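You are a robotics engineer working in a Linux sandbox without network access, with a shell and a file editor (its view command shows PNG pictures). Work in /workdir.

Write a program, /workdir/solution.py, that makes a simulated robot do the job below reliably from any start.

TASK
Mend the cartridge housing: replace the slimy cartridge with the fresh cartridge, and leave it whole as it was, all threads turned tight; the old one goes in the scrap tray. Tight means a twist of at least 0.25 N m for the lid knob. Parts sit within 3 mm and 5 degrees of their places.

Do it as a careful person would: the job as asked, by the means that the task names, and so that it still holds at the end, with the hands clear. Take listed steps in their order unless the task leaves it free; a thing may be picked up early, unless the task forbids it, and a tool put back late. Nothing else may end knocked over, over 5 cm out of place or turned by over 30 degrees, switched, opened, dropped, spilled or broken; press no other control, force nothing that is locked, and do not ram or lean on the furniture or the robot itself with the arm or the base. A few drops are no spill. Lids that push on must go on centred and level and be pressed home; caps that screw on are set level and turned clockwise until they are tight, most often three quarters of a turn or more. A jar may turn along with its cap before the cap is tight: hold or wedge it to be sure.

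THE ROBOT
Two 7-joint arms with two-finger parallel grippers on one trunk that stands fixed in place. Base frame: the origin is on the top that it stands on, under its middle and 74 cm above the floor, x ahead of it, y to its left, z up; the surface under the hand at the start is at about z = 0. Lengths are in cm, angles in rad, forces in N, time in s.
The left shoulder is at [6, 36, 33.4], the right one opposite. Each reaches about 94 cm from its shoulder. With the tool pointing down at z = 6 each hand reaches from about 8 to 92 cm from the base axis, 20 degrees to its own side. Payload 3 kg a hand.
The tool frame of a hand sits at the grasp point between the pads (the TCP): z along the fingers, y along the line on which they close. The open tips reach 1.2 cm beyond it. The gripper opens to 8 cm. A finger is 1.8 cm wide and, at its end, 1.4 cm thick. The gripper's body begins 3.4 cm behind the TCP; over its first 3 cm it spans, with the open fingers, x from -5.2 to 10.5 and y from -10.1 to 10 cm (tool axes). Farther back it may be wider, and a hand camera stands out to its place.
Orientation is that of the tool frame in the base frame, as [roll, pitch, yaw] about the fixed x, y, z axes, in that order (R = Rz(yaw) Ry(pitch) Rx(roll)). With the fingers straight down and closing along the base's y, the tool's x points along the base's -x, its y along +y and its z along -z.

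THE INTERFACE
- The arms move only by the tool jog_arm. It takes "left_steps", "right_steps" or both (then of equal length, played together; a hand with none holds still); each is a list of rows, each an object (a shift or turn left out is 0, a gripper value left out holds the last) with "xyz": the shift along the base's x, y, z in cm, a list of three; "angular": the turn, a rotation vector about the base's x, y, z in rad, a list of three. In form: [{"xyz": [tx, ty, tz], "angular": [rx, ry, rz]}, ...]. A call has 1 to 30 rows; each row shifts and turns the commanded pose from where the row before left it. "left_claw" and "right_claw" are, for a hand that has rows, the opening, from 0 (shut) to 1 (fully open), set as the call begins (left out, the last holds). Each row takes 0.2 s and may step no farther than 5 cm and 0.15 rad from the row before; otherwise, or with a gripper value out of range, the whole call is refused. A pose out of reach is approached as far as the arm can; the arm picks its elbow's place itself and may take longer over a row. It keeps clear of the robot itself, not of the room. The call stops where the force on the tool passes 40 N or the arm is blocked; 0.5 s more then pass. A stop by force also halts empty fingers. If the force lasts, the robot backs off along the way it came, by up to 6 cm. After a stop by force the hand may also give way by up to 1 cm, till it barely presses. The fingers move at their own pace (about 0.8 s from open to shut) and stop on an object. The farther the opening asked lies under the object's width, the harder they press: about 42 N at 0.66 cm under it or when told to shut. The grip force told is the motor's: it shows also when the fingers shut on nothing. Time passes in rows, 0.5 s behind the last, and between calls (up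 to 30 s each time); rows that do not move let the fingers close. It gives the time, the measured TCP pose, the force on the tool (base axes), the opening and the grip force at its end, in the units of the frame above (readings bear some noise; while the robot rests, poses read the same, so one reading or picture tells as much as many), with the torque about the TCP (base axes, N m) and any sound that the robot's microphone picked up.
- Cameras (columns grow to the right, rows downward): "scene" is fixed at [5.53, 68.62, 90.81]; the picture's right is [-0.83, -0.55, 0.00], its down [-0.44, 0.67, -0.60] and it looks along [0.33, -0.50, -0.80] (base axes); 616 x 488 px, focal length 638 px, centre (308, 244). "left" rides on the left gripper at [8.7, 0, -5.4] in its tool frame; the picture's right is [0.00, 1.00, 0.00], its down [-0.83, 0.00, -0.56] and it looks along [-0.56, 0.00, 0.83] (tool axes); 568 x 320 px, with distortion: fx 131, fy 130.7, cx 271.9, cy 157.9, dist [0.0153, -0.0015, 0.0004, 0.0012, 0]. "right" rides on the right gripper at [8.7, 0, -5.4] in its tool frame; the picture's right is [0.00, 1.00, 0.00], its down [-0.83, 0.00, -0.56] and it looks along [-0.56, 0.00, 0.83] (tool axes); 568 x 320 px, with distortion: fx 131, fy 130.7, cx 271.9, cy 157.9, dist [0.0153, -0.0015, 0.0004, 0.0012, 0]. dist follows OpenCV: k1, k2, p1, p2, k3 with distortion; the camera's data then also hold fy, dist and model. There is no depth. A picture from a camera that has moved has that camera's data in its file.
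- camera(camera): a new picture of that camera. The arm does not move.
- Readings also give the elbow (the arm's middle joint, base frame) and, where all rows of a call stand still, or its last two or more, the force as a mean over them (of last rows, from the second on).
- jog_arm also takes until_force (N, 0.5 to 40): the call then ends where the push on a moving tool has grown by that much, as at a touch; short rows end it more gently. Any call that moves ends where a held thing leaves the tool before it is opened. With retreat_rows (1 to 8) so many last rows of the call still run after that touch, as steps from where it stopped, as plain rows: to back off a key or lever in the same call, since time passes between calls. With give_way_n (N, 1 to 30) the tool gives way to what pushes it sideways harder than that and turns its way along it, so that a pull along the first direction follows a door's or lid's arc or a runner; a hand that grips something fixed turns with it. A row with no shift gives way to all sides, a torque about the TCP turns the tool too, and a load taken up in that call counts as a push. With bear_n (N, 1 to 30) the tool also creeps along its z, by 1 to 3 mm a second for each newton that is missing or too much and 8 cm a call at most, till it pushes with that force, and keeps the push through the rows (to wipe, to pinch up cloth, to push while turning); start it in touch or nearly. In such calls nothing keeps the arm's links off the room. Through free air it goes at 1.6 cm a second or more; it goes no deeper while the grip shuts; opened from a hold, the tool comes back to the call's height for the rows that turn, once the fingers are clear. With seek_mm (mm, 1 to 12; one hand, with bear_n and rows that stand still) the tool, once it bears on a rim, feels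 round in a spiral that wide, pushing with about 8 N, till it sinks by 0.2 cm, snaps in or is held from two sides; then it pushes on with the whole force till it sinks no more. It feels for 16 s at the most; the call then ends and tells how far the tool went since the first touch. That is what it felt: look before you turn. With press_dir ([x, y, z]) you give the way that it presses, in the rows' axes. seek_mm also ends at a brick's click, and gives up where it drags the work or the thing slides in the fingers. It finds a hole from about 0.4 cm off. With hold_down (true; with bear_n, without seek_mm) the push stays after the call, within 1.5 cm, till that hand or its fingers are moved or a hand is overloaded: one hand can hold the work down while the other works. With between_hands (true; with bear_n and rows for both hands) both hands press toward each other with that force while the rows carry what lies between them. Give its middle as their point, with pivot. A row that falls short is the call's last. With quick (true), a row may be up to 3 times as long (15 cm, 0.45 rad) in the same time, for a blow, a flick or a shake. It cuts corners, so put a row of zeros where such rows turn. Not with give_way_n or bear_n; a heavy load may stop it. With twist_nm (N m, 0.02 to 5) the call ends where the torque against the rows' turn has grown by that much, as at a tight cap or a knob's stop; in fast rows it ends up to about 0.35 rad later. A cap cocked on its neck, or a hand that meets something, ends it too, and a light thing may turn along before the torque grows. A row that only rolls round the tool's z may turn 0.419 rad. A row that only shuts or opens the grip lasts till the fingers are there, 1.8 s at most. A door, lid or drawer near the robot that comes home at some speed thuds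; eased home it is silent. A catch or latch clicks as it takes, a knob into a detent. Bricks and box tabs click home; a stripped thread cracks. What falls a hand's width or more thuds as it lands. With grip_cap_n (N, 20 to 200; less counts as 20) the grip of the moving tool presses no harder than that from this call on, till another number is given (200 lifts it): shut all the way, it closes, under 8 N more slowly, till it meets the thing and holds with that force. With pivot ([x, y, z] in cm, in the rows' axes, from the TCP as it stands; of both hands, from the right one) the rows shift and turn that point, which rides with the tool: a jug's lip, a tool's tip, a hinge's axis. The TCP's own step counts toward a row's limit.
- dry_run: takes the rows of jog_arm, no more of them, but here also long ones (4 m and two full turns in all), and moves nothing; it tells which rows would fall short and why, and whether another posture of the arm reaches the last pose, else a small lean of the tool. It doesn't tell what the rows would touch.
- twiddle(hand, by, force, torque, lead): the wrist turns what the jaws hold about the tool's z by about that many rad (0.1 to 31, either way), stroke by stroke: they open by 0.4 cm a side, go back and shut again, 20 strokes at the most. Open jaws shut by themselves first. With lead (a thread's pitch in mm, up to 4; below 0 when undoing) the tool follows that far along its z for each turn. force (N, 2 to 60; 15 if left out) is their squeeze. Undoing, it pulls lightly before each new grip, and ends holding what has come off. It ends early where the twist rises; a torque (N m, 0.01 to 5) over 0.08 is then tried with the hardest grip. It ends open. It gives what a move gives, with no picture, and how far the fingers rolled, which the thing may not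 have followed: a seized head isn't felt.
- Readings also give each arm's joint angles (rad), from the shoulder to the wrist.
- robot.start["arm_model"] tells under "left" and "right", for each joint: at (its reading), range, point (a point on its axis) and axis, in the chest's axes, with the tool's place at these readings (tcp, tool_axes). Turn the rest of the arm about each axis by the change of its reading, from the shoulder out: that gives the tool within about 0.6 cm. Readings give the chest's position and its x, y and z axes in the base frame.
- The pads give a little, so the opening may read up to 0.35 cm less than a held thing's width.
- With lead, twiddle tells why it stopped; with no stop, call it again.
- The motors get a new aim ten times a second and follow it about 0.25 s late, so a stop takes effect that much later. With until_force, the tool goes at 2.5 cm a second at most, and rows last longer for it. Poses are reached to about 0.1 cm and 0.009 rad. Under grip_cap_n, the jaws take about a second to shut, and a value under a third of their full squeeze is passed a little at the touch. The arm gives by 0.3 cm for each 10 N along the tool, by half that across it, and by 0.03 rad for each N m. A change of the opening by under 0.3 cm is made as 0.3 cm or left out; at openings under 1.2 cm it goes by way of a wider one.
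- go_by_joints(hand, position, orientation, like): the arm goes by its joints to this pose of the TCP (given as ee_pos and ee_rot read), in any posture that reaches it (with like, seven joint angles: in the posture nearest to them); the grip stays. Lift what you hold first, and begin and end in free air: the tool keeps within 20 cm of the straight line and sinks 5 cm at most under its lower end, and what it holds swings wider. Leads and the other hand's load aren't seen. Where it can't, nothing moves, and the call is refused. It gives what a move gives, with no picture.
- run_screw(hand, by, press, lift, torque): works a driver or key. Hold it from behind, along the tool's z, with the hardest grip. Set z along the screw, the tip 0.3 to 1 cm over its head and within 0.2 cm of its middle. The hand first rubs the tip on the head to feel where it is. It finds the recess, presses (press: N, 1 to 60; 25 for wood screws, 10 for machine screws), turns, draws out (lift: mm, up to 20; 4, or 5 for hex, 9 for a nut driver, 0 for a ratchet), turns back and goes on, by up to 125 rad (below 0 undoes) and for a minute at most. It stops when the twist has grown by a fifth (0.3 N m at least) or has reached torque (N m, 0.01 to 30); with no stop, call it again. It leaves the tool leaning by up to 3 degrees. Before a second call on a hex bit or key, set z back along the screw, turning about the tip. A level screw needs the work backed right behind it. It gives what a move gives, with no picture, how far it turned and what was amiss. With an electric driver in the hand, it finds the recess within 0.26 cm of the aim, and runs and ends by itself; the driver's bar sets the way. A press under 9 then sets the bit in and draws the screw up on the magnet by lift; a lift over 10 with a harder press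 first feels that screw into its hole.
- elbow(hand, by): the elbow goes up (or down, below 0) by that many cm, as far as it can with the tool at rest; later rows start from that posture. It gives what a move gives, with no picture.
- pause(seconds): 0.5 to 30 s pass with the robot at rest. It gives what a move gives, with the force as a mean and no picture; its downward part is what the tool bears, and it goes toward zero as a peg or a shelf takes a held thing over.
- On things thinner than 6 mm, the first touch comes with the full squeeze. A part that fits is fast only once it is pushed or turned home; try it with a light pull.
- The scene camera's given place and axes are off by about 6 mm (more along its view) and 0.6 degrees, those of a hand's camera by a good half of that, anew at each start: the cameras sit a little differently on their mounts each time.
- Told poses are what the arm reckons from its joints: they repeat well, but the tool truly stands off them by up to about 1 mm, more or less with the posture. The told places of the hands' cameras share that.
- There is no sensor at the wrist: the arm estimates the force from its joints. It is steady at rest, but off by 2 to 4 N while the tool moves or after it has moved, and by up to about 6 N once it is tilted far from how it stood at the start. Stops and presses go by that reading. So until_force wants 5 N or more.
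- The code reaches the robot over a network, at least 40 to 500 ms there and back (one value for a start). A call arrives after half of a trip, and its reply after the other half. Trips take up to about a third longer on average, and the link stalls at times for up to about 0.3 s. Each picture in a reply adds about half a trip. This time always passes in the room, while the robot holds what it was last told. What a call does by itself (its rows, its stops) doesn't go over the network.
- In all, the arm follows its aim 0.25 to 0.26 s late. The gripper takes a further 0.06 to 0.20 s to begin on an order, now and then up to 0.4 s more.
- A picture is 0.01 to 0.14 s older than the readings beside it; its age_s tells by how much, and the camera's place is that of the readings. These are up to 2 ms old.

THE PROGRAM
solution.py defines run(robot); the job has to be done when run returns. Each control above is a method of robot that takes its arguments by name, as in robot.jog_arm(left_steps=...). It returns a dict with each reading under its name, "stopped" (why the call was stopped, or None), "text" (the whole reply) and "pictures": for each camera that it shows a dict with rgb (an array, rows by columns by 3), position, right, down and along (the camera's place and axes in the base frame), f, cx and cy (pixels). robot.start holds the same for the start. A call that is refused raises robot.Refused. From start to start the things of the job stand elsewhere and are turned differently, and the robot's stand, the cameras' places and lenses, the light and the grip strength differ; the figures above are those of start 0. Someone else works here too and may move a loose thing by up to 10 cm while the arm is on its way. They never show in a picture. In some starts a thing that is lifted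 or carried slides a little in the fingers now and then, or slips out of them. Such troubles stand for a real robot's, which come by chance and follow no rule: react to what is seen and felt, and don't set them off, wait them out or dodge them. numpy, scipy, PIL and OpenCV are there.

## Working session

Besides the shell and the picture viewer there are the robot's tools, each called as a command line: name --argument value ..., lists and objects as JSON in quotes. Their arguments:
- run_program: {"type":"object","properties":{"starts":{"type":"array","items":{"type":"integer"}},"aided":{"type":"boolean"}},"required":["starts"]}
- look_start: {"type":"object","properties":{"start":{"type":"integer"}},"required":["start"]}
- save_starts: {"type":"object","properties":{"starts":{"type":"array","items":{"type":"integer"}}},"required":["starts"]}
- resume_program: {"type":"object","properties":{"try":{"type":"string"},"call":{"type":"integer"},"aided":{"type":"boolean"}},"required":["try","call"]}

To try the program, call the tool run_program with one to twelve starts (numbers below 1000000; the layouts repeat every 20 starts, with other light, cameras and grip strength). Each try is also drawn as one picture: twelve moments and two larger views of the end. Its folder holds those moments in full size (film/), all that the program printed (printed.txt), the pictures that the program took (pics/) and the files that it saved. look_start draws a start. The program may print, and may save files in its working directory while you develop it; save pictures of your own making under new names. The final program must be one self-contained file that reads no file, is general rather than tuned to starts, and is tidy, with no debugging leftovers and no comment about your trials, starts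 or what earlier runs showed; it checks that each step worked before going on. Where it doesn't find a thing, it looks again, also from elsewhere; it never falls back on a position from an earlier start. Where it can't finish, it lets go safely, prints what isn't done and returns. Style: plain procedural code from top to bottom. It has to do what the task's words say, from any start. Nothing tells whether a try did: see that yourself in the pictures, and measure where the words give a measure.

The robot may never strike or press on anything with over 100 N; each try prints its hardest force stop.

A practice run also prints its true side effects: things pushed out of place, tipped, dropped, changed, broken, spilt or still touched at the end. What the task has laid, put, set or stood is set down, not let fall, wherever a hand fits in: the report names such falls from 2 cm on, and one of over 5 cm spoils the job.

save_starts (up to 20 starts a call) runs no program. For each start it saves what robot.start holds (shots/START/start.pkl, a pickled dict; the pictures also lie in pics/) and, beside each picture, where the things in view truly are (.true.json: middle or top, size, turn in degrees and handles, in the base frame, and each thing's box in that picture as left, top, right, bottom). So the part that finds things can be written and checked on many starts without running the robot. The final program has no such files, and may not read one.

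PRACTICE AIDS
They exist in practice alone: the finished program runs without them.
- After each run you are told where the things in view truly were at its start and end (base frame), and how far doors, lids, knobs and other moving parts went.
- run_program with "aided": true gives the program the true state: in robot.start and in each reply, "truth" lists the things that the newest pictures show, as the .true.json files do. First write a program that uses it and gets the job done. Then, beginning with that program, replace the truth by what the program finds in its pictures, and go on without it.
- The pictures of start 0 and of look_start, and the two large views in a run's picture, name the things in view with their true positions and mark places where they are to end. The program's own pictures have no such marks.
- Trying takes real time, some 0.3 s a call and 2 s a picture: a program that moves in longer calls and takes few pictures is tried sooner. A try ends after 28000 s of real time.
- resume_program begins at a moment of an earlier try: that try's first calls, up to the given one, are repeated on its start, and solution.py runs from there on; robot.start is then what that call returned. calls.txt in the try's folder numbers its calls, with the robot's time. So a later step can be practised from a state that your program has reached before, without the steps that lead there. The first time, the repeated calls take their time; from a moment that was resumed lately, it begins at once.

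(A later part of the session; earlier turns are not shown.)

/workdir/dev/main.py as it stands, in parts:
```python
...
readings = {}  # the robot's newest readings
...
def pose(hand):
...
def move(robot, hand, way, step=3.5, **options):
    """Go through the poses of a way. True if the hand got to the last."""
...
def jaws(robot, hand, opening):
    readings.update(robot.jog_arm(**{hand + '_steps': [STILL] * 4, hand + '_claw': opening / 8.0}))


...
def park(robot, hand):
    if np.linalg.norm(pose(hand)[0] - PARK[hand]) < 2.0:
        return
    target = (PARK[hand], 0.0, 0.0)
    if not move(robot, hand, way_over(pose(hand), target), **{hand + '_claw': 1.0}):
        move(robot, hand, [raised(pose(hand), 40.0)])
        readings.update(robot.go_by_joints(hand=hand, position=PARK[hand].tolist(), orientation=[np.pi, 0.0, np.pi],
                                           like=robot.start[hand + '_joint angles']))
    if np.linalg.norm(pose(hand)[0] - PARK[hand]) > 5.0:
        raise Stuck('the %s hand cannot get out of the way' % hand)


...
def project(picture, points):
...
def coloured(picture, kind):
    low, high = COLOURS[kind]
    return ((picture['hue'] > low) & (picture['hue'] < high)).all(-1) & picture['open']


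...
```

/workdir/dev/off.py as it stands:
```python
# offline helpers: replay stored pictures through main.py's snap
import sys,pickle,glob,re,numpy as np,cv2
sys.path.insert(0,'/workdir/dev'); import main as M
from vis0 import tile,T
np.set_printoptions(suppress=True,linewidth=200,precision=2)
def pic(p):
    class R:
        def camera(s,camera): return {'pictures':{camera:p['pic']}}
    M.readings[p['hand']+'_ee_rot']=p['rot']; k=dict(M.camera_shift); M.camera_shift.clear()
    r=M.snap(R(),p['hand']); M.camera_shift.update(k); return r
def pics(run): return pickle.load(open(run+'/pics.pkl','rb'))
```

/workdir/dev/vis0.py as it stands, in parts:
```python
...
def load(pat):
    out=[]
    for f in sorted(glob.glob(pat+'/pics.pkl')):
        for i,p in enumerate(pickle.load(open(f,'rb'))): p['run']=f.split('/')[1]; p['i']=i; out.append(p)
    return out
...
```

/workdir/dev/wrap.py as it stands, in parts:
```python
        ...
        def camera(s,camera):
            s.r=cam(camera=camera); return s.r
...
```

resume_program --try "025_start15" --call 47 --aided true

```text
start 15: the program ran to its end; ended at 273 s after 15 calls; force stops 0; side effects: none; picture: runs/027_start15/film.png
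truly, at the start (base frame, cm): fresh cartridge middle [20.0, -26.5, 6.3], turned -61.0 degrees; housing lid middle [30.0, 0.0, 15.6], turned -90.0 degrees; lid knob middle [30.0, 0.0, 19.9], turned -90.0 degrees; scrap top [25.0, 28.8, 0.4], turned -95.0 degrees; leaflet middle [57.1, 26.1, 13.3], turned -103.0 degrees
truly, at the end (base frame, cm): fresh cartridge middle [20.0, -26.5, 6.3], turned -61.0 degrees; housing lid middle [29.6, -0.3, 15.6], turned -25.0 degrees; lid knob middle [29.6, -0.3, 20.4], turned 120.0 degrees; scrap top [25.0, 28.8, 0.4], turned -95.0 degrees; housing tank middle [29.6, -0.4, 9.9], turned -24.0 degrees; spacer comb middle [13.0, 16.0, 1.0], turned -99.0 degrees; scrap tray middle [25.0, 28.8, 1.5], turned -95.0 degrees; leaflet middle [57.1, 26.1, 13.3], turned -103.0 degrees
using lid', [29.6, -0.3, 15.6], -25.0), ('lid knob', [29.7, -0.3, 20.4], 49.0), ('housing tank', [29.6, -0.4, 9.9], -24.0)]
time: 250.3
left_ee_pos: [27.96, 62.02, 44.95]
left_ee_rot: [-3.141, 0.0, 3.141]
left_contact_force: [0.2, -1.7, -0.7]
left_mean force: [0.21, -1.62, -0.66]
left_moment: [0.29, 0.17, 0.0]
left_finger_gap: 8.01
left_grip_force: 0.0
left_joint angles: [-0.201, -0.806, -0.471, 2.395, -0.337, 1.501, -0.517]
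left_elbow: [-12.1, 36.1, 60.59]
right_ee_pos: [29.64, -0.32, 20.81]
right_ee_rot: [3.137, 0.007, -0.038]
right_contact_force: [0.3, 0.1, 0.0]
right_mean force: [0.31, 0.05, 0.04]
right_moment: [-0.05, 0.01, 0.06]
right_finger_gap: 7.05
right_grip_force: 0.0
right_joint angles: [0.709, -0.159, 
tw (array([29.64, -0.34, 20.9 ]), np.float64(3.7015968021315273), np.float64(-0.007000002458527968)) 7.05 [-1.0, -0.9, -0.2] [0.15, -0.24, 0.01] None -0.593 [('housing lid', [29.6, -0.3, 15.6], -25.0), ('lid knob', [29.7, -0.4, 20.4], 83.0), ('housing tank', [29.6, -0.4, 9.9], -24.0)]
time: 257.1
left_ee_pos: [27.96, 62.02, 44.95]
left_ee_rot: [-3.141, 0.0, 3.141]
left_contact_force: [0.2, -1.8, -0.8]
left_mean force: [0.22, -1.68, -0.71]
left_moment: [0.29, 0.17, -0.03]
left_finger_gap: 8.01
left_grip_force: 0.1
left_joint angles: [-0.201, -0.806, -0.471, 2.395, -0.337, 1.501, -0.517]
left_elbow: [-12.1, 36.1, 60.59]
right_ee_pos: [29.64, -0.34, 20.9]
right_ee_rot: [3.141, 0.007, 0.56]
right_contact_force: [-1.0, -0.9, -0.2]
right_mean force: [-1.08, -0.89, -0.21]
right_moment: [0.15, -0.24, 0.01]
right_finger_gap: 7.05
right_grip_force: 0.0
right_joint angles: [0.763, -0.
tw (array([29.69, -0.33, 20.93]), np.float64(3.238665172367325), np.float64(-0.011000478040255985)) 6.94 [-0.1, 0.1, -0.5] [-0.03, -0.24, -0.01] None -0.593 [('housing lid', [29.6, -0.3, 15.6], -25.0), ('lid knob', [29.6, -0.3, 20.4], 120.0), ('housing tank', [29.6, -0.4, 9.9], -24.0)]
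time: 272.6
left_ee_pos: [27.96, 62.02, 44.95]
left_ee_rot: [-3.141, 0.0, 3.141]
left_contact_force: [0.3, -1.8, -0.7]
left_mean force: [0.25, -1.79, -0.68]
left_moment: [0.3, 0.18, -0.02]
left_finger_gap: 8.01
left_grip_force: 0.1
left_joint angles: [-0.201, -0.806, -0.471, 2.395, -0.337, 1.501, -0.517]
left_elbow: [-12.1, 36.1, 60.59]
right_ee_pos: [29.69, -0.33, 20.93]
right_ee_rot: [3.135, 0.011, 0.097]
right_contact_force: [-0.1, 0.1, -0.5]
right_mean force: [-0.04, 0.08, -0.44]
right_moment: [-0.03, -0.24, -0.01]
right_finger_gap: 6.94
right_grip_force: 0.0
right_joint angles: [0.723, -0
```

```bash
cd /workdir; grep -E "^(start|low|tw)" runs/027_start15/printed.txt | sed 's/np.float64//g' | cut -c1-330
```

```text
start (array([29.95, -0.06, 20.96]), (1.1166056168327738), (-0.005000033608433527)) 7.2 [0.8, -0.1, 0.5] [0.11, -0.1, 0.07] None None [('housing lid', [30.0, 0.0, 15.6], -90.0), ('lid knob', [30.0, 0.0, 20.4], -56.0), ('housing tank', [30.0, 0.0, 9.9], -90.0)]
low (array([29.95, -0.07, 20.69]), (1.117591468283265), (0.0020000007024734414)) 7.2 [-0.3, 0.6, 2.1] [-0.05, -0.18, 0.06] None None [('housing lid', [30.0, 0.0, 15.6], -90.0), ('lid knob', [30.0, 0.0, 20.4], -56.0), ('housing tank', [30.0, 0.0, 9.9], -90.0)]
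tw (array([29.86, -0.1 , 20.78]), (1.7455926535897934), (-5.853381436667215e-20)) 6.71 [0.0, 0.0, 0.0] [0.04, -0.31, -0.05] None -0.593 [('housing lid', [29.8, 0.0, 15.6], -63.0), ('lid knob', [29.8, -0.1, 20.4], -27.0), ('housing tank', [29.8, -0.1, 9.9], -63.0)]
tw (array([29.76, -0.1 , 20.72]), (1.83460583907921), (-0.002000086928275802)) 6.97 [-0.4, -0.3, 0.0] [-0.03, -0.12, 0.06] it turns too hard, or the strokes slip, at about 1.10 N m -0.105 [('housing lid', [29.7, -0.1, 15.6], -56.0), ('lid knob', [29.8, -0.2, 20.4], -22.0), ('housing tank', [29.8, -0.2, 9.9], -56.0)]
tw (array([29.71, -0.25, 20.85]), (2.501631802253351), (-0.007000218936467952)) 6.97 [-1.1, 0.2, 0.2] [0.04, -0.24, 0.07] None -0.593 [('housing lid', [29.6, -0.3, 15.6], -25.0), ('lid knob', [29.7, -0.3, 20.4], 13.0), ('housing tank', [29.6, -0.4, 9.9], -24.0)]
tw (array([29.64, -0.32, 20.81]), (3.1036248021283956), (-0.007000147640904535)) 7.05 [0.3, 0.1, 0.0] [-0.05, 0.01, 0.06] None -0.593 [('housing lid', [29.6, -0.3, 15.6], -25.0), ('lid knob', [29.7, -0.3, 20.4], 49.0), ('housing tank', [29.6, -0.4, 9.9], -24.0)]
tw (array([29.64, -0.34, 20.9 ]), (3.7015968021315273), (-0.007000002458527968)) 7.05 [-1.0, -0.9, -0.2] [0.15, -0.24, 0.01] None -0.593 [('housing lid', [29.6, -0.3, 15.6], -25.0), ('lid knob', [29.7, -0.4, 20.4], 83.0), ('housing tank', [29.6, -0.4, 9.9], -24.0)]
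tw (array([29.69, -0.33, 20.93]), (3.238665172367325), (-0.011000478040255985)) 6.94 [-0.1, 0.1, -0.5] [-0.03, -0.24, -0.01] None -0.593 [('housing lid', [29.6, -0.3, 15.6], -25.0), ('lid knob', [29.6, -0.3, 20.4], 120.0), ('housing tank', [29.6, -0.4, 9.9], -24.0)]
```

```bash
cd /workdir; cat dev/main.py > solution.py; cat >> solution.py <<'E'

def run(robot):
    readings.update(robot.start)
    def st(tag):
        r=robot.camera(camera='right')
        print(tag,np.round(pose('right')[0],2),round(pose('right')[1],2),readings['right_finger_gap'],readings['right_contact_force'],readings.get('right_moment'),readings['stopped'],readings.get('fingers rolled'),[(x['name'],x['centre'],x['yaw'],x['tilt']) for x in r['truth'] if x['name'] in('housing tank','lid knob')])
    st('start')
    jaws(robot,'right',0); st('shut')
    for i in range(6):
        place,yaw,_=pose('right')
        move(robot,'right',[(place+[0,0,0.25],yaw,0.0)],0.1,until_force=6); st('up')
        if readings['stopped']: break
E
```

```text
(no output)
```

resume_program --try "025_start15" --call 47 --aided true

```text
start 15: the program ran to its end; ended at 204 s after 5 calls; force stops 0; side effects: cf knob is still touched; picture: runs/028_start15/film.png
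truly, at the start (base frame, cm): fresh cartridge middle [20.0, -26.5, 6.3], turned -61.0 degrees; housing lid middle [30.0, 0.0, 15.6], turned -90.0 degrees; lid knob middle [30.0, 0.0, 19.9], turned -90.0 degrees; scrap top [25.0, 28.8, 0.4], turned -95.0 degrees; leaflet middle [57.1, 26.1, 13.3], turned -103.0 degrees
truly, at the end (base frame, cm): fresh cartridge middle [20.0, -26.5, 6.3], turned -61.0 degrees; housing lid middle [30.0, 0.0, 15.6], turned -90.0 degrees; lid knob middle [30.0, 0.0, 20.4], turned -56.0 degrees; scrap top [25.0, 28.8, 0.4], turned -95.0 degrees; housing tank middle [30.0, 0.0, 9.9], turned -90.0 degrees; spacer comb middle [13.0, 16.0, 1.0], turned -99.0 degrees; scrap tray middle [25.0, 28.8, 1.5], turned -95.0 degrees; leaflet middle [57.1, 26.1, 13.3], turned -103.0 degrees
start [29.95 -0.06 20.96] 1.12 7.2 [0.8, -0.1, 0.5] [0.11, -0.1, 0.07] None None [('lid knob', [30.0, 0.0, 20.4], -56.0, 0), ('housing tank', [30.0, 0.0, 9.9], -90.0, 0)]
shut [29.96 -0.06 20.96] 1.12 4.37 [1.5, -0.1, 0.8] [0.46, 0.11, 0.1] None None [('lid knob', [30.0, 0.0, 20.4], -56.0, 0), ('housing tank', [30.0, 0.0, 9.9], -90.0, 0)]
up [29.96 -0.06 20.96] 1.12 4.37 [0.0, -0.5, 0.5] [0.14, 0.05, 0.16] stopped in row 4 (right hand): the force on the tool changed by as much as was asked; the commanded pose now lies on the row's line, as far along as the tool got None [('lid knob', [30.0, 0.0, 20.4], -56.0, 0), ('housing tank', [30.0, 0.0, 9.9], -90.0, 0)]
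```

```bash
cd /workdir; python3 - <<'E'
import pickle,glob
for r in sorted(glob.glob('runs/025_*')):
    P=pickle.load(open(r+'/pics.pkl','rb'))
    L=[]
    for i,p in enumerate(P):
        for x in p['truth']:
            if 'cartridge' in x['name'] and x['tilt']>10: L.append((i,x['name'][:5],x['centre'],x['tilt'],x['yaw']))
    if L: print(r,[l[0] for l in L],L[0][1:],L[-1][1:])
    print('   ',open(r+'/printed.txt').read().replace('\n',' | ')[:700])
E
```

```text
runs/025_start0 [16, 17, 18, 19, 20, 21, 22] ('slimy', [33.4, 28.9, 4.8], 87, -177.0) ('slimy', [33.4, 28.9, 4.8], 87, -177.0)
    t183 DROP knob at 15.0 from the housing | t288 DROP old cartridge at 5.4 from the housing | Stopped: the old cartridge is not to be found. Not done: scrap the old cartridge, put the fresh cartridge in, put the lid on, turn the knob tight. | end t357 | 
    t182 DROP knob at 7.7 from the housing | t248 study knob tilt 48 true (55, [50.0, -33.8, 1.9]) | t298 study knob tilt 48 true (55, [50.0, -33.8, 1.9]) | t350 study knob tilt 48 true (55, [50.0, -33.8, 1.9]) | t400 study knob tilt 48 true (55, [50.0, -33.8, 1.9]) | t452 study knob tilt 48 true (55, [50.0, -33.8, 1.9]) | t503 study knob tilt 48 true (55, [50.0, -33.8, 1.9]) | t555 study knob tilt 48 true (55, [50.0, -33.8, 1.9]) | Stopped: the knob does not stand upright. Not done: take the knob off, take the lid off, scrap the old cartridge, put the fresh cartridge in, put the lid on, turn the knob tight. | end t569 | 
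    t199 DROP knob at 5.7 from the housing | t250 study knob tilt 90 true (90, [19.9, -21.3, 2.2]) | t316 study knob tilt 90 true (90, [19.9, -21.3, 2.2]) | t383 study knob tilt 90 true (90, [19.9, -21.3, 2.2]) | t450 study knob tilt 90 true (90, [19.9, -21.3, 2.2]) | t517 study knob tilt 90 true (90, [19.9, -21.3, 2.2]) | t584 study knob tilt 90 true (90, [19.9, -21.3, 2.2]) | t653 study knob tilt 90 true (90, [19.9, -21.3, 2.2]) | Stopped: the knob does not stand upright. Not done: take the knob off, take the lid off, scrap the old cartridge, put the fresh cartridge in, put the lid on, turn the knob tight. | end t682 | 
    t180 DROP knob at 5.6 from the housing | t241 study knob tilt 48 true (55, [41.2, -1.3, 2.7]) | t310 study knob tilt 48 true (55, [41.2, -1.3, 2.7]) | t384 study knob tilt 48 true (55, [41.2, -1.3, 2.7]) | t452 study knob tilt 48 true (55, [41.2, -1.3, 2.7]) | t520 study knob tilt 48 true (55, [41.2, -1.3, 2.7]) | t595 study knob tilt 48 true (55, [41.2, -1.3, 2.7]) | t666 study knob tilt 48 true (55, [41.2, -1.3, 2.7]) | Stopped: the knob does not stand upright. Not done: take the knob off, take the lid off, scrap the old cartridge, put the fresh cartridge in, put the lid on, turn the knob tight. | end t691 | 
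runs/025_start15 [17, 18, 19, 20, 21, 22, 23] ('slimy', [21.8, 16.8, 4.9], 87, 171.0) ('slimy', [21.8, 16.8, 4.9], 87, 171.0)
    t337 DROP old cartridge at 8.5 from the housing | Stopped: the old cartridge is not to be found. Not done: scrap the old cartridge, put the fresh cartridge in, put the lid on, turn the knob tight. | end t394 | 
    t190 DROP knob at 12.5 from the housing | t268 study knob tilt 180 true (180, [43.0, -23.9, 1.4]) | t328 study knob tilt 180 true (180, [43.0, -23.9, 1.4]) | t396 study knob tilt 180 true (180, [43.0, -23.9, 1.4]) | t456 study knob tilt 180 true (180, [43.0, -23.9, 1.4]) | t517 study knob tilt 180 true (180, [43.0, -23.9, 1.4]) | t582 study knob tilt 180 true (180, [43.0, -23.9, 1.4]) | t643 study knob tilt 180 true (180, [43.0, -23.9, 1.4]) | Stopped: the knob does not stand upright. Not done: take the knob off, take the lid off, scrap the old cartridge, put the fresh cartridge in, put the lid on, turn the knob tight. | end t668 | 
runs/025_start2 [29, 30, 31, 32, 33, 34, 35, 36, 37, 38, 39, 40, 41, 42, 43, 44, 45, 46, 47, 48, 49, 50, 51, 52, 53, 54, 55, 56, 57, 58, 59, 60, 61, 62, 63, 64, 65, 66, 67, 68, 69, 70, 71, 72, 73] ('slimy', [27.6, 31.9, 7.2], 66, -98.0) ('slimy', [27.6, 31.9, 7.2], 66, -98.0)
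    t184 DROP knob at 10.5 from the housing | t251 study knob tilt 180 true (168, [44.7, -5.7, 1.9]) | t282 set_down knob failed, holds True, at [42.79, -16.6, 21.97], 18.3 from the housing | t288 set_down knob failed, holds False, at [52.77, -10.56, 14.82], 20.6 from the housing | t339 study knob tilt 48 true (55, [57.7, -2.9, 1.9]) | t426 set_down lid failed, holds False, at [47.27, -31.5, 26.3], 34.0 from the housing | t485 DROP old cartridge at 2.9 from the housing | t551 study old cartridge tilt None true (66, [27.6, 31.9, 7.2]) | t576 study old cartridge tilt None true (66, [27.6, 31.9, 7.2]) | t602 study old cartridge tilt None true (66, [27.6, 31.9, 7.2]) | t629 study old cartridge tilt 
runs/025_start3 [31, 32, 33, 34, 35, 36, 37, 38] ('fresh', [18.8, -22.7, 4.6], 90, -163.0) ('fresh', [18.8, -22.7, 4.6], 90, -163.0)
    t185 DROP knob at 7.6 from the housing | t250 study knob tilt 90 true (90, [47.2, -27.8, 2.2]) | t385 DROP old cartridge at 2.7 from the housing | t457 DROP fresh cartridge at 2.2 from the housing | Stopped: the fresh cartridge is not to be found. Not done: put the fresh cartridge in, put the lid on, turn the knob tight. | end t505 | 
runs/025_start4 [15, 16, 17, 18, 19, 20, 21] ('slimy', [37.9, 16.7, 4.8], 90, 52.0) ('slimy', [37.9, 16.7, 4.8], 90, 52.0)
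    t179 DROP knob at 15.0 from the housing | t288 DROP old cartridge at 3.7 from the housing | Stopped: the old cartridge is not to be found. Not done: scrap the old cartridge, put the fresh cartridge in, put the lid on, turn the knob tight. | end t359 | 
runs/025_start5 [25, 26, 27, 28, 29, 30, 31, 32, 33, 34, 35, 36, 37, 38, 39, 40, 41, 42, 43, 44, 45, 46, 47, 48, 49, 50, 51, 52, 53, 54, 55, 56, 57, 58, 59, 60, 61, 62, 63, 64, 65, 66, 67, 68, 69, 70, 71, 72] ('slimy', [26.8, 8.6, 4.9], 87, -8.0) ('slimy', [26.8, 8.6, 4.9], 87, -8.0)
    t186 DROP knob at 1.0 from the housing | t236 study knob tilt 48 true (56, [60.7, -24.3, 1.9]) | t375 DROP old cartridge at 8.9 from the housing | t451 study old cartridge tilt None true (87, [26.8, 8.6, 4.9]) | t521 study old cartridge tilt None true (87, [26.8, 8.6, 4.9]) | t556 study old cartridge tilt None true (87, [26.8, 8.6, 4.9]) | t591 study old cartridge tilt None true (87, [26.8, 8.6, 4.9]) | t626 study old cartridge tilt None true (87, [26.8, 8.6, 4.9]) | t661 study old cartridge tilt None true (87, [26.8, 8.6, 4.9]) | t696 study old cartridge tilt None true (87, [26.8, 8.6, 4.9]) | Stopped: the old cartridge does not stand upright. Not done: scrap the old cartridge, put the fres
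    t195 DROP knob at 16.0 from the housing | t285 study knob tilt 180 true (180, [53.6, -23.9, 1.4]) | t358 study knob tilt 180 true (180, [53.6, -23.9, 1.4]) | t425 study knob tilt 180 true (180, [53.6, -23.9, 1.4]) | t500 study knob tilt 180 true (180, [53.6, -23.9, 1.4]) | t571 study knob tilt 180 true (180, [53.6, -23.9, 1.4]) | t638 study knob tilt 180 true (180, [53.6, -23.9, 1.4]) | t709 study knob tilt 180 true (180, [53.6, -23.9, 1.4]) | Stopped: the knob does not stand upright. Not done: take the knob off, take the lid off, scrap the old cartridge, put the fresh cartridge in, put the lid on, turn the knob tight. | end t730 | 
runs/025_start9 [36, 37, 38, 39, 40, 41, 42, 43] ('slimy', [17.0, 15.9, 5.0], 90, 170.0) ('slimy', [17.0, 15.9, 5.0], 90, 170.0)
    t184 DROP knob at 3.8 from the housing | t234 study knob tilt 90 true (90, [43.9, -25.7, 2.2]) | t520 DROP old cartridge at 2.9 from the housing | Stopped: the old cartridge is not to be found. Not done: scrap the old cartridge, put the fresh cartridge in, put the lid on, turn the knob tight. | end t612 | 
```

```bash
cd /workdir; cat > /tmp/l1.py <<'E'
import sys; sys.path.insert(0,'/workdir/dev')
from off import *
sel=[(0,[16,17,20]),(15,[17,20,22]),(2,[29,33,34]),(3,[31,32,35]),(4,[15,16,19]),(5,[25,29,30]),(9,[36,37,40])]
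ims=[]
for s,idx in sel:
    P=pics('runs/025_start%d'%s)
    for i in idx:
        p=P[i]; q=pic(p)
        t=[x for x in p['truth'] if 'cartridge' in x['name'] and x['tilt']>10][0]
        kind='old cartridge' if 'slimy' in t['name'] else 'fresh cartridge'
        u,v=M.project(q,np.array([t['centre']],float)); u,v=int(u[0]),int(v[0])
        im=np.clip(q['rgb']*130,0,255).astype(np.uint8)[...,::-1].copy()
        m=im.copy(); m[M.coloured(q,kind)]=(255,0,255)
        def crop(a):
            a=cv2.copyMakeBorder(a,80,80,80,80,0); return cv2.resize(a[v+80-55:v+80+55,u+80-60:u+80+60],None,fx=2.3,fy=2.3,interpolation=cv2.INTER_CUBIC)
        a=np.hstack([crop(im),crop(m)]); cv2.putText(a,'%d %d'%(s,i),(3,14),0,0.5,(0,255,255),1); ims.append(a)
cv2.imwrite('/tmp/a.png',np.vstack([np.hstack(ims[k:k+3]) for k in range(0,len(ims),3)]))
E
python3 /tmp/l1.py
```

```text
(no output)
```

View /tmp/a.png

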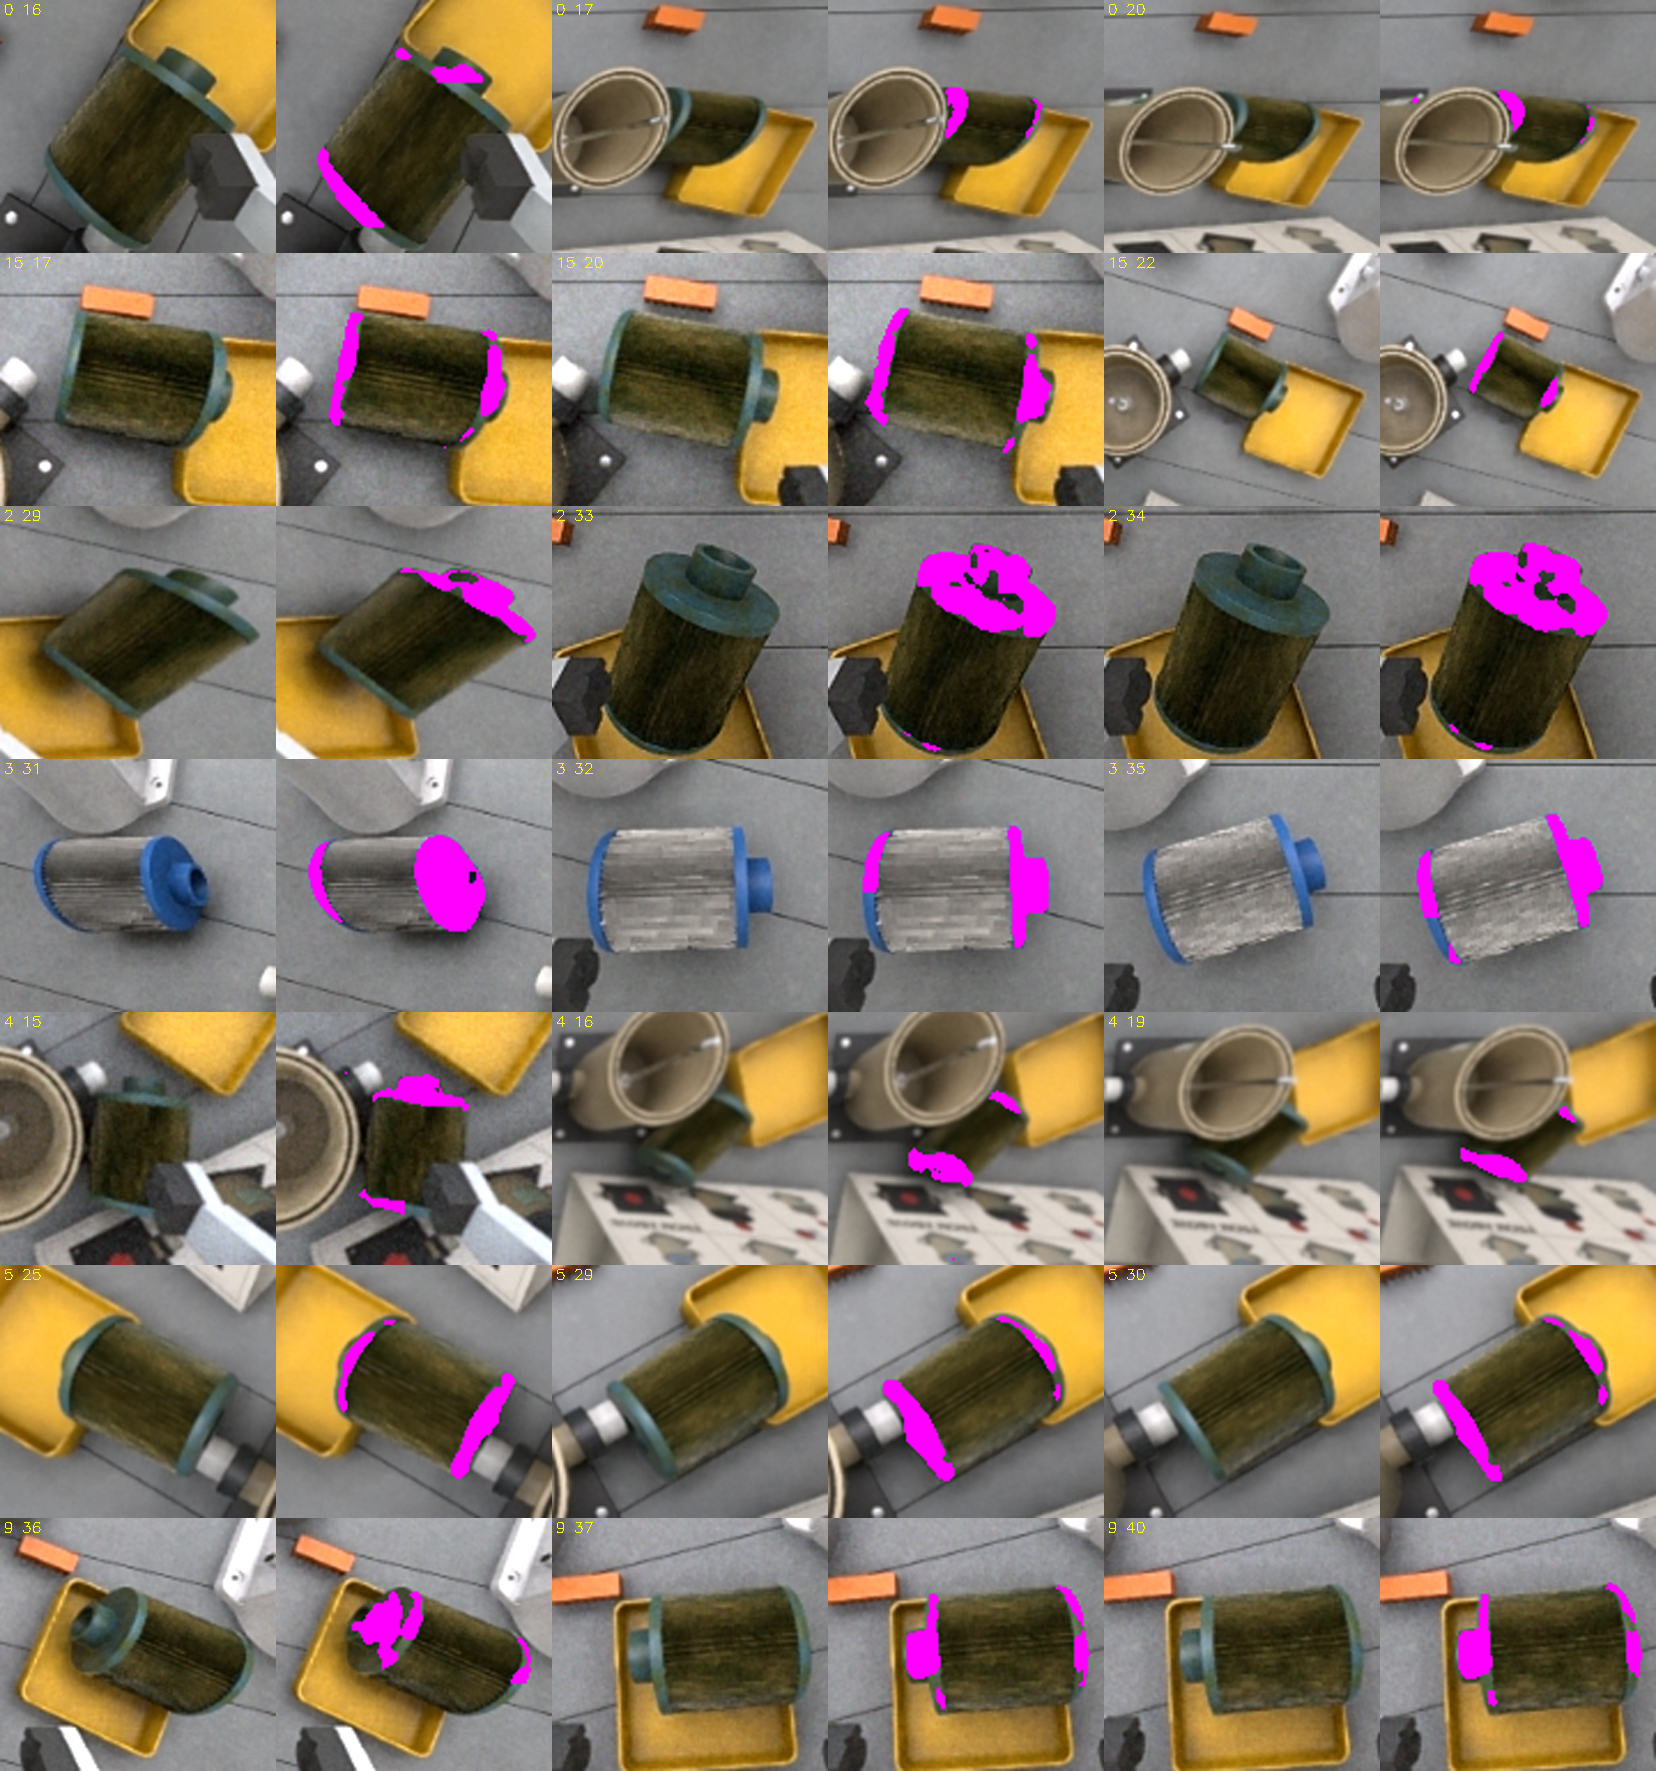

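```bash
cd /workdir; for r in runs/01[3-9]* runs/02[0-5]*; do grep -H -i -E "holds False|slip|lost|left the tool" $r/printed.txt | cut -c1-200; done | head -40; echo; python3 - <<'E'
import pickle,glob,os
for r in sorted(glob.glob('runs/0[12]*')):
    if not os.path.exists(r+'/pics.pkl'): continue
    try: P=pickle.load(open(r+'/pics.pkl','rb'))
    except Exception as e: continue
    seen={}
    for i,p in enumerate(P):
        for x in (p.get('truth') or []) if isinstance(p,dict) else []:
            if x.get('tilt',0)>10 and x['name'] in('housing lid',): seen.setdefault((x['name'],x['tilt']),(i,x['centre']))
    if seen: print(r,seen)
E
```

```text
runs/013_start2/printed.txt:   !! stopped in row 4 (right hand): the held thing left the tool; the commanded pose is now the measured one None
runs/013_start7/printed.txt:   !! stopped in row 4 (right hand): the held thing left the tool; the commanded pose is now the measured one None
runs/013_start7/printed.txt:   !! stopped in row 4 (right hand): the held thing left the tool; the commanded pose is now the measured one thud
runs/017_start0/printed.txt:  !! LOST t301 r [ 15.36 -12.98  23.16] gap 1.54 F [-1.5, -0.3, 2.0] ng left the tool; the commanded pose is  ('fresh cartridge', [-0.9, -0.1, -16.9], 'tilt', 0)
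runs/017_start10/printed.txt:  !! LOST t154 r [35.81 -9.31 24.5 ] gap 1.12 F [-0.6, 0.7, 0.7] ng left the tool; the commanded pose is  ('lid knob', [2.3, 6.8, -22.4], 'tilt', 23)
runs/017_start10/printed.txt:  !! LOST t282 r [ 38.7  -23.65  25.89] gap 3.25 F [-3.2, -1.1, -2.2] ng left the tool; the commanded pose is  ('fresh cartridge', [0.1, 1.0, -19.6], 'tilt', 0)
runs/017_start10/printed.txt:  !! LOST t347 r [ 36.22 -33.85  26.54] gap 0.82 F [-0.3, 0.3, 0.4] ng left the tool; the commanded pose is  ('housing lid', [-0.1, -9.4, -22.8], 'tilt', 9)
runs/017_start7/printed.txt:  !! LOST t203 r [ 45.8  -24.73  26.45] gap 1.97 F [-2.8, 1.8, -0.5] ng left the tool; the commanded pose is  ('housing lid', [-3.2, 5.9, -23.6], 'tilt', 0)
runs/020_start0/printed.txt:t364 set_down lid failed, holds False, at [42.57, -15.76, 26.31]
runs/020_start0/printed.txt:t1568 set_down knob failed, holds False, at [31.77, -2.94, 23.23]
runs/020_start10/printed.txt:t159 set_down knob failed, holds False, at [36.78, -7.72, 23.4]
runs/020_start10/printed.txt:t218 set_down lid failed, holds False, at [49.97, -9.9, 26.36]
runs/020_start16/printed.txt:t221 set_down lid failed, holds False, at [52.52, -13.25, 17.87]
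runs/020_start16/printed.txt:t270 set_down old cartridge failed, holds False, at [20.0, -0.08, 25.06]
runs/020_start17/printed.txt:t163 set_down knob failed, holds False, at [48.23, -12.01, 15.37]
runs/023_start8/printed.txt:t364 set_down fresh cartridge failed, holds False, at [17.6, -20.54, 27.34], 28.4 from the housing
runs/025_start2/printed.txt:t288 set_down knob failed, holds False, at [52.77, -10.56, 14.82], 20.6 from the housing
runs/025_start2/printed.txt:t426 set_down lid failed, holds False, at [47.27, -31.5, 26.3], 34.0 from the housing

runs/018_start11 {('housing lid', 180): (9, [48.2, -15.4, 2.9])}
runs/018_start15 {('housing lid', 136): (2, [53.1, -22.8, 3.6])}
runs/018_start16 {('housing lid', 136): (18, [35.3, -16.5, 3.6])}
runs/018_start8 {('housing lid', 180): (2, [48.1, -14.0, 2.9])}
```

```bash
cd /workdir; for s in 11 15 16 8; do echo == $s; cut -c1-200 runs/018_start$s/printed.txt | head -30; done; grep -n -i "drop" runs/018_start11/solution.py | head -20
```

```text
== 11
dknob [49.1, -35.4, 1.4] yaw -46.0 tilt 0
dknob [31.7, -14.3, 1.4] yaw 164.0 tilt 180
  !! grip descent stopped t233 r [ 31.9  -14.02  10.2 ] gap 7.49 F [-0.1, -0.1, 0.9]  after the stop); the commanded pose is  ('lid knob', [-0.2, -0.3, -8.8], 'tilt', 180)
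{'name': 'housing lid', 'centre': [48.2, -15.4, 2.9], 'size': [13.6, 13.6, 5.8], 'yaw': -132.0, 'tilt': 180, 'foot_top_z': [0.0, 5.8]}
{'stopped': None, 'text': 'right hand would fall short: row 2 (row 2: the arm is stretched; short by 44.7 cm and 0.0 rad; no clear posture reaches the last pose from here)', 'right hand would fall sho
{'stopped': None, 'text': 'every row is in reach', 'every row is in reach': '', 'pictures': {}}
== 15
dknob [52.1, -218.7, -72.1] yaw -79.0 tilt 45
{'name': 'housing lid', 'centre': [53.1, -22.8, 3.6], 'size': [13.6, 13.6, 5.8], 'yaw': -88.0, 'tilt': 136, 'foot_top_z': [-4.7, 12.0]}
{'stopped': None, 'text': 'right hand would fall short: row 2 (row 2: the arm is stretched; short by 49.8 cm and 0.0 rad; no clear posture reaches the last pose from here)', 'right hand would fall sho
{'stopped': None, 'text': 'every row is in reach', 'every row is in reach': '', 'pictures': {}}
== 16
dknob [43.5, -33.6, 1.4] yaw -36.0 tilt 0
dknob [49.3, -35.2, 1.4] yaw -46.0 tilt 0
dknob [43.6, -19.3, 1.4] yaw -82.0 tilt 180
dknob [53.3, -41.2, 1.4] yaw -99.0 tilt 180
dknob [19.9, -61.7, 2.2] yaw 42.0 tilt 90
{'name': 'housing lid', 'centre': [35.3, -16.5, 3.6], 'size': [13.6, 13.6, 5.8], 'yaw': -100.0, 'tilt': 136, 'foot_top_z': [-4.3, 11.5]}
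{'stopped': None, 'text': 'right hand would fall short: row 2 (row 2: the arm is stretched; short by 39.7 cm and 0.0 rad; no clear posture reaches the last pose from here)', 'right hand would fall sho
{'stopped': None, 'text': 'every row is in reach', 'every row is in reach': '', 'pictures': {}}
== 8
dknob [47.2, -58.2, 2.2] yaw -94.0 tilt 90
{'name': 'housing lid', 'centre': [48.1, -14.0, 2.9], 'size': [13.6, 13.6, 5.8], 'yaw': -110.0, 'tilt': 180, 'foot_top_z': [0.0, 5.8]}
{'stopped': None, 'text': 'right hand would fall short: row 2 (row 2: the arm is stretched; short by 52.9 cm and 0.0 rad; no clear posture reaches the last pose from here)', 'right hand would fall sho
{'stopped': None, 'text': 'every row is in reach', 'every row is in reach': '', 'pictures': {}}
245:def drop(robot,spot,z,rng):
265:            drop(robot,sp,24.5,rng)
283:            drop(robot,sp,33.5,rng)
```

```bash
cd /workdir; cat > /tmp/l2.py <<'E'
import sys; sys.path.insert(0,'/workdir/dev')
from off import *
ims=[]
for s in (11,15,16,8):
    P=pics('runs/018_start%d'%s); n=0
    for i,p in enumerate(P):
        t=[x for x in p['truth'] if x['name']=='housing lid' and x['tilt']>10]
        if not t or n>=4: continue
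        t=t[0]; q=pic(p); n+=1
        print(s,i,p['tag'],t,q['position'])
        u,v=M.project(q,np.array([t['centre']],float)); u,v=int(u[0]),int(v[0])
        im=(np.clip(q['rgb']*0.8,0,1)**0.6*255).astype(np.uint8)[...,::-1].copy()
        a=cv2.copyMakeBorder(im,80,80,80,80,0); a=cv2.resize(a[v+80-60:v+80+60,u+80-60:u+80+60],None,fx=3.3,fy=3.3,interpolation=cv2.INTER_CUBIC)
        cv2.putText(a,'%d %d'%(s,i),(3,14),0,0.5,(0,255,255),1); ims.append(a)
while len(ims)%4: ims.append(0*ims[0])
cv2.imwrite('/tmp/a.png',np.vstack([np.hstack(ims[k:k+4]) for k in range(0,len(ims),4)]))
E
python3 /tmp/l2.py
```

```text
11 9 dlid0 {'name': 'housing lid', 'centre': [48.2, -15.4, 2.9], 'size': [13.6, 13.6, 5.8], 'yaw': -132.0, 'tilt': 180, 'foot_top_z': [0.0, 5.8]} [27.88 -5.96 44.96]
11 10 dlid1 {'name': 'housing lid', 'centre': [48.2, -15.4, 2.9], 'size': [13.6, 13.6, 5.8], 'yaw': -132.0, 'tilt': 180, 'foot_top_z': [0.0, 5.8]} [ 27.95 -13.96  44.97]
15 2 dlid0 {'name': 'housing lid', 'centre': [53.1, -22.8, 3.6], 'size': [13.6, 13.6, 5.8], 'yaw': -88.0, 'tilt': 136, 'foot_top_z': [-4.7, 12.0]} [33.01 -6.17 45.06]
15 3 dlid1 {'name': 'housing lid', 'centre': [53.1, -22.8, 3.6], 'size': [13.6, 13.6, 5.8], 'yaw': -88.0, 'tilt': 136, 'foot_top_z': [-4.7, 12.0]} [ 32.99 -14.06  44.92]
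16 18 dlid0 {'name': 'housing lid', 'centre': [35.3, -16.5, 3.6], 'size': [13.6, 13.6, 5.8], 'yaw': -100.0, 'tilt': 136, 'foot_top_z': [-4.3, 11.5]} [22.81 -5.88 44.99]
16 19 dlid1 {'name': 'housing lid', 'centre': [35.3, -16.5, 3.6], 'size': [13.6, 13.6, 5.8], 'yaw': -100.0, 'tilt': 136, 'foot_top_z': [-4.3, 11.5]} [ 22.94 -13.9   45.05]
8 2 dlid0 {'name': 'housing lid', 'centre': [48.1, -14.0, 2.9], 'size': [13.6, 13.6, 5.8], 'yaw': -110.0, 'tilt': 180, 'foot_top_z': [0.0, 5.8]} [32.92 -0.95 44.97]
8 3 dlid1 {'name': 'housing lid', 'centre': [48.1, -14.0, 2.9], 'size': [13.6, 13.6, 5.8], 'yaw': -110.0, 'tilt': 180, 'foot_top_z': [0.0, 5.8]} [32.85 -9.04 44.98]
```

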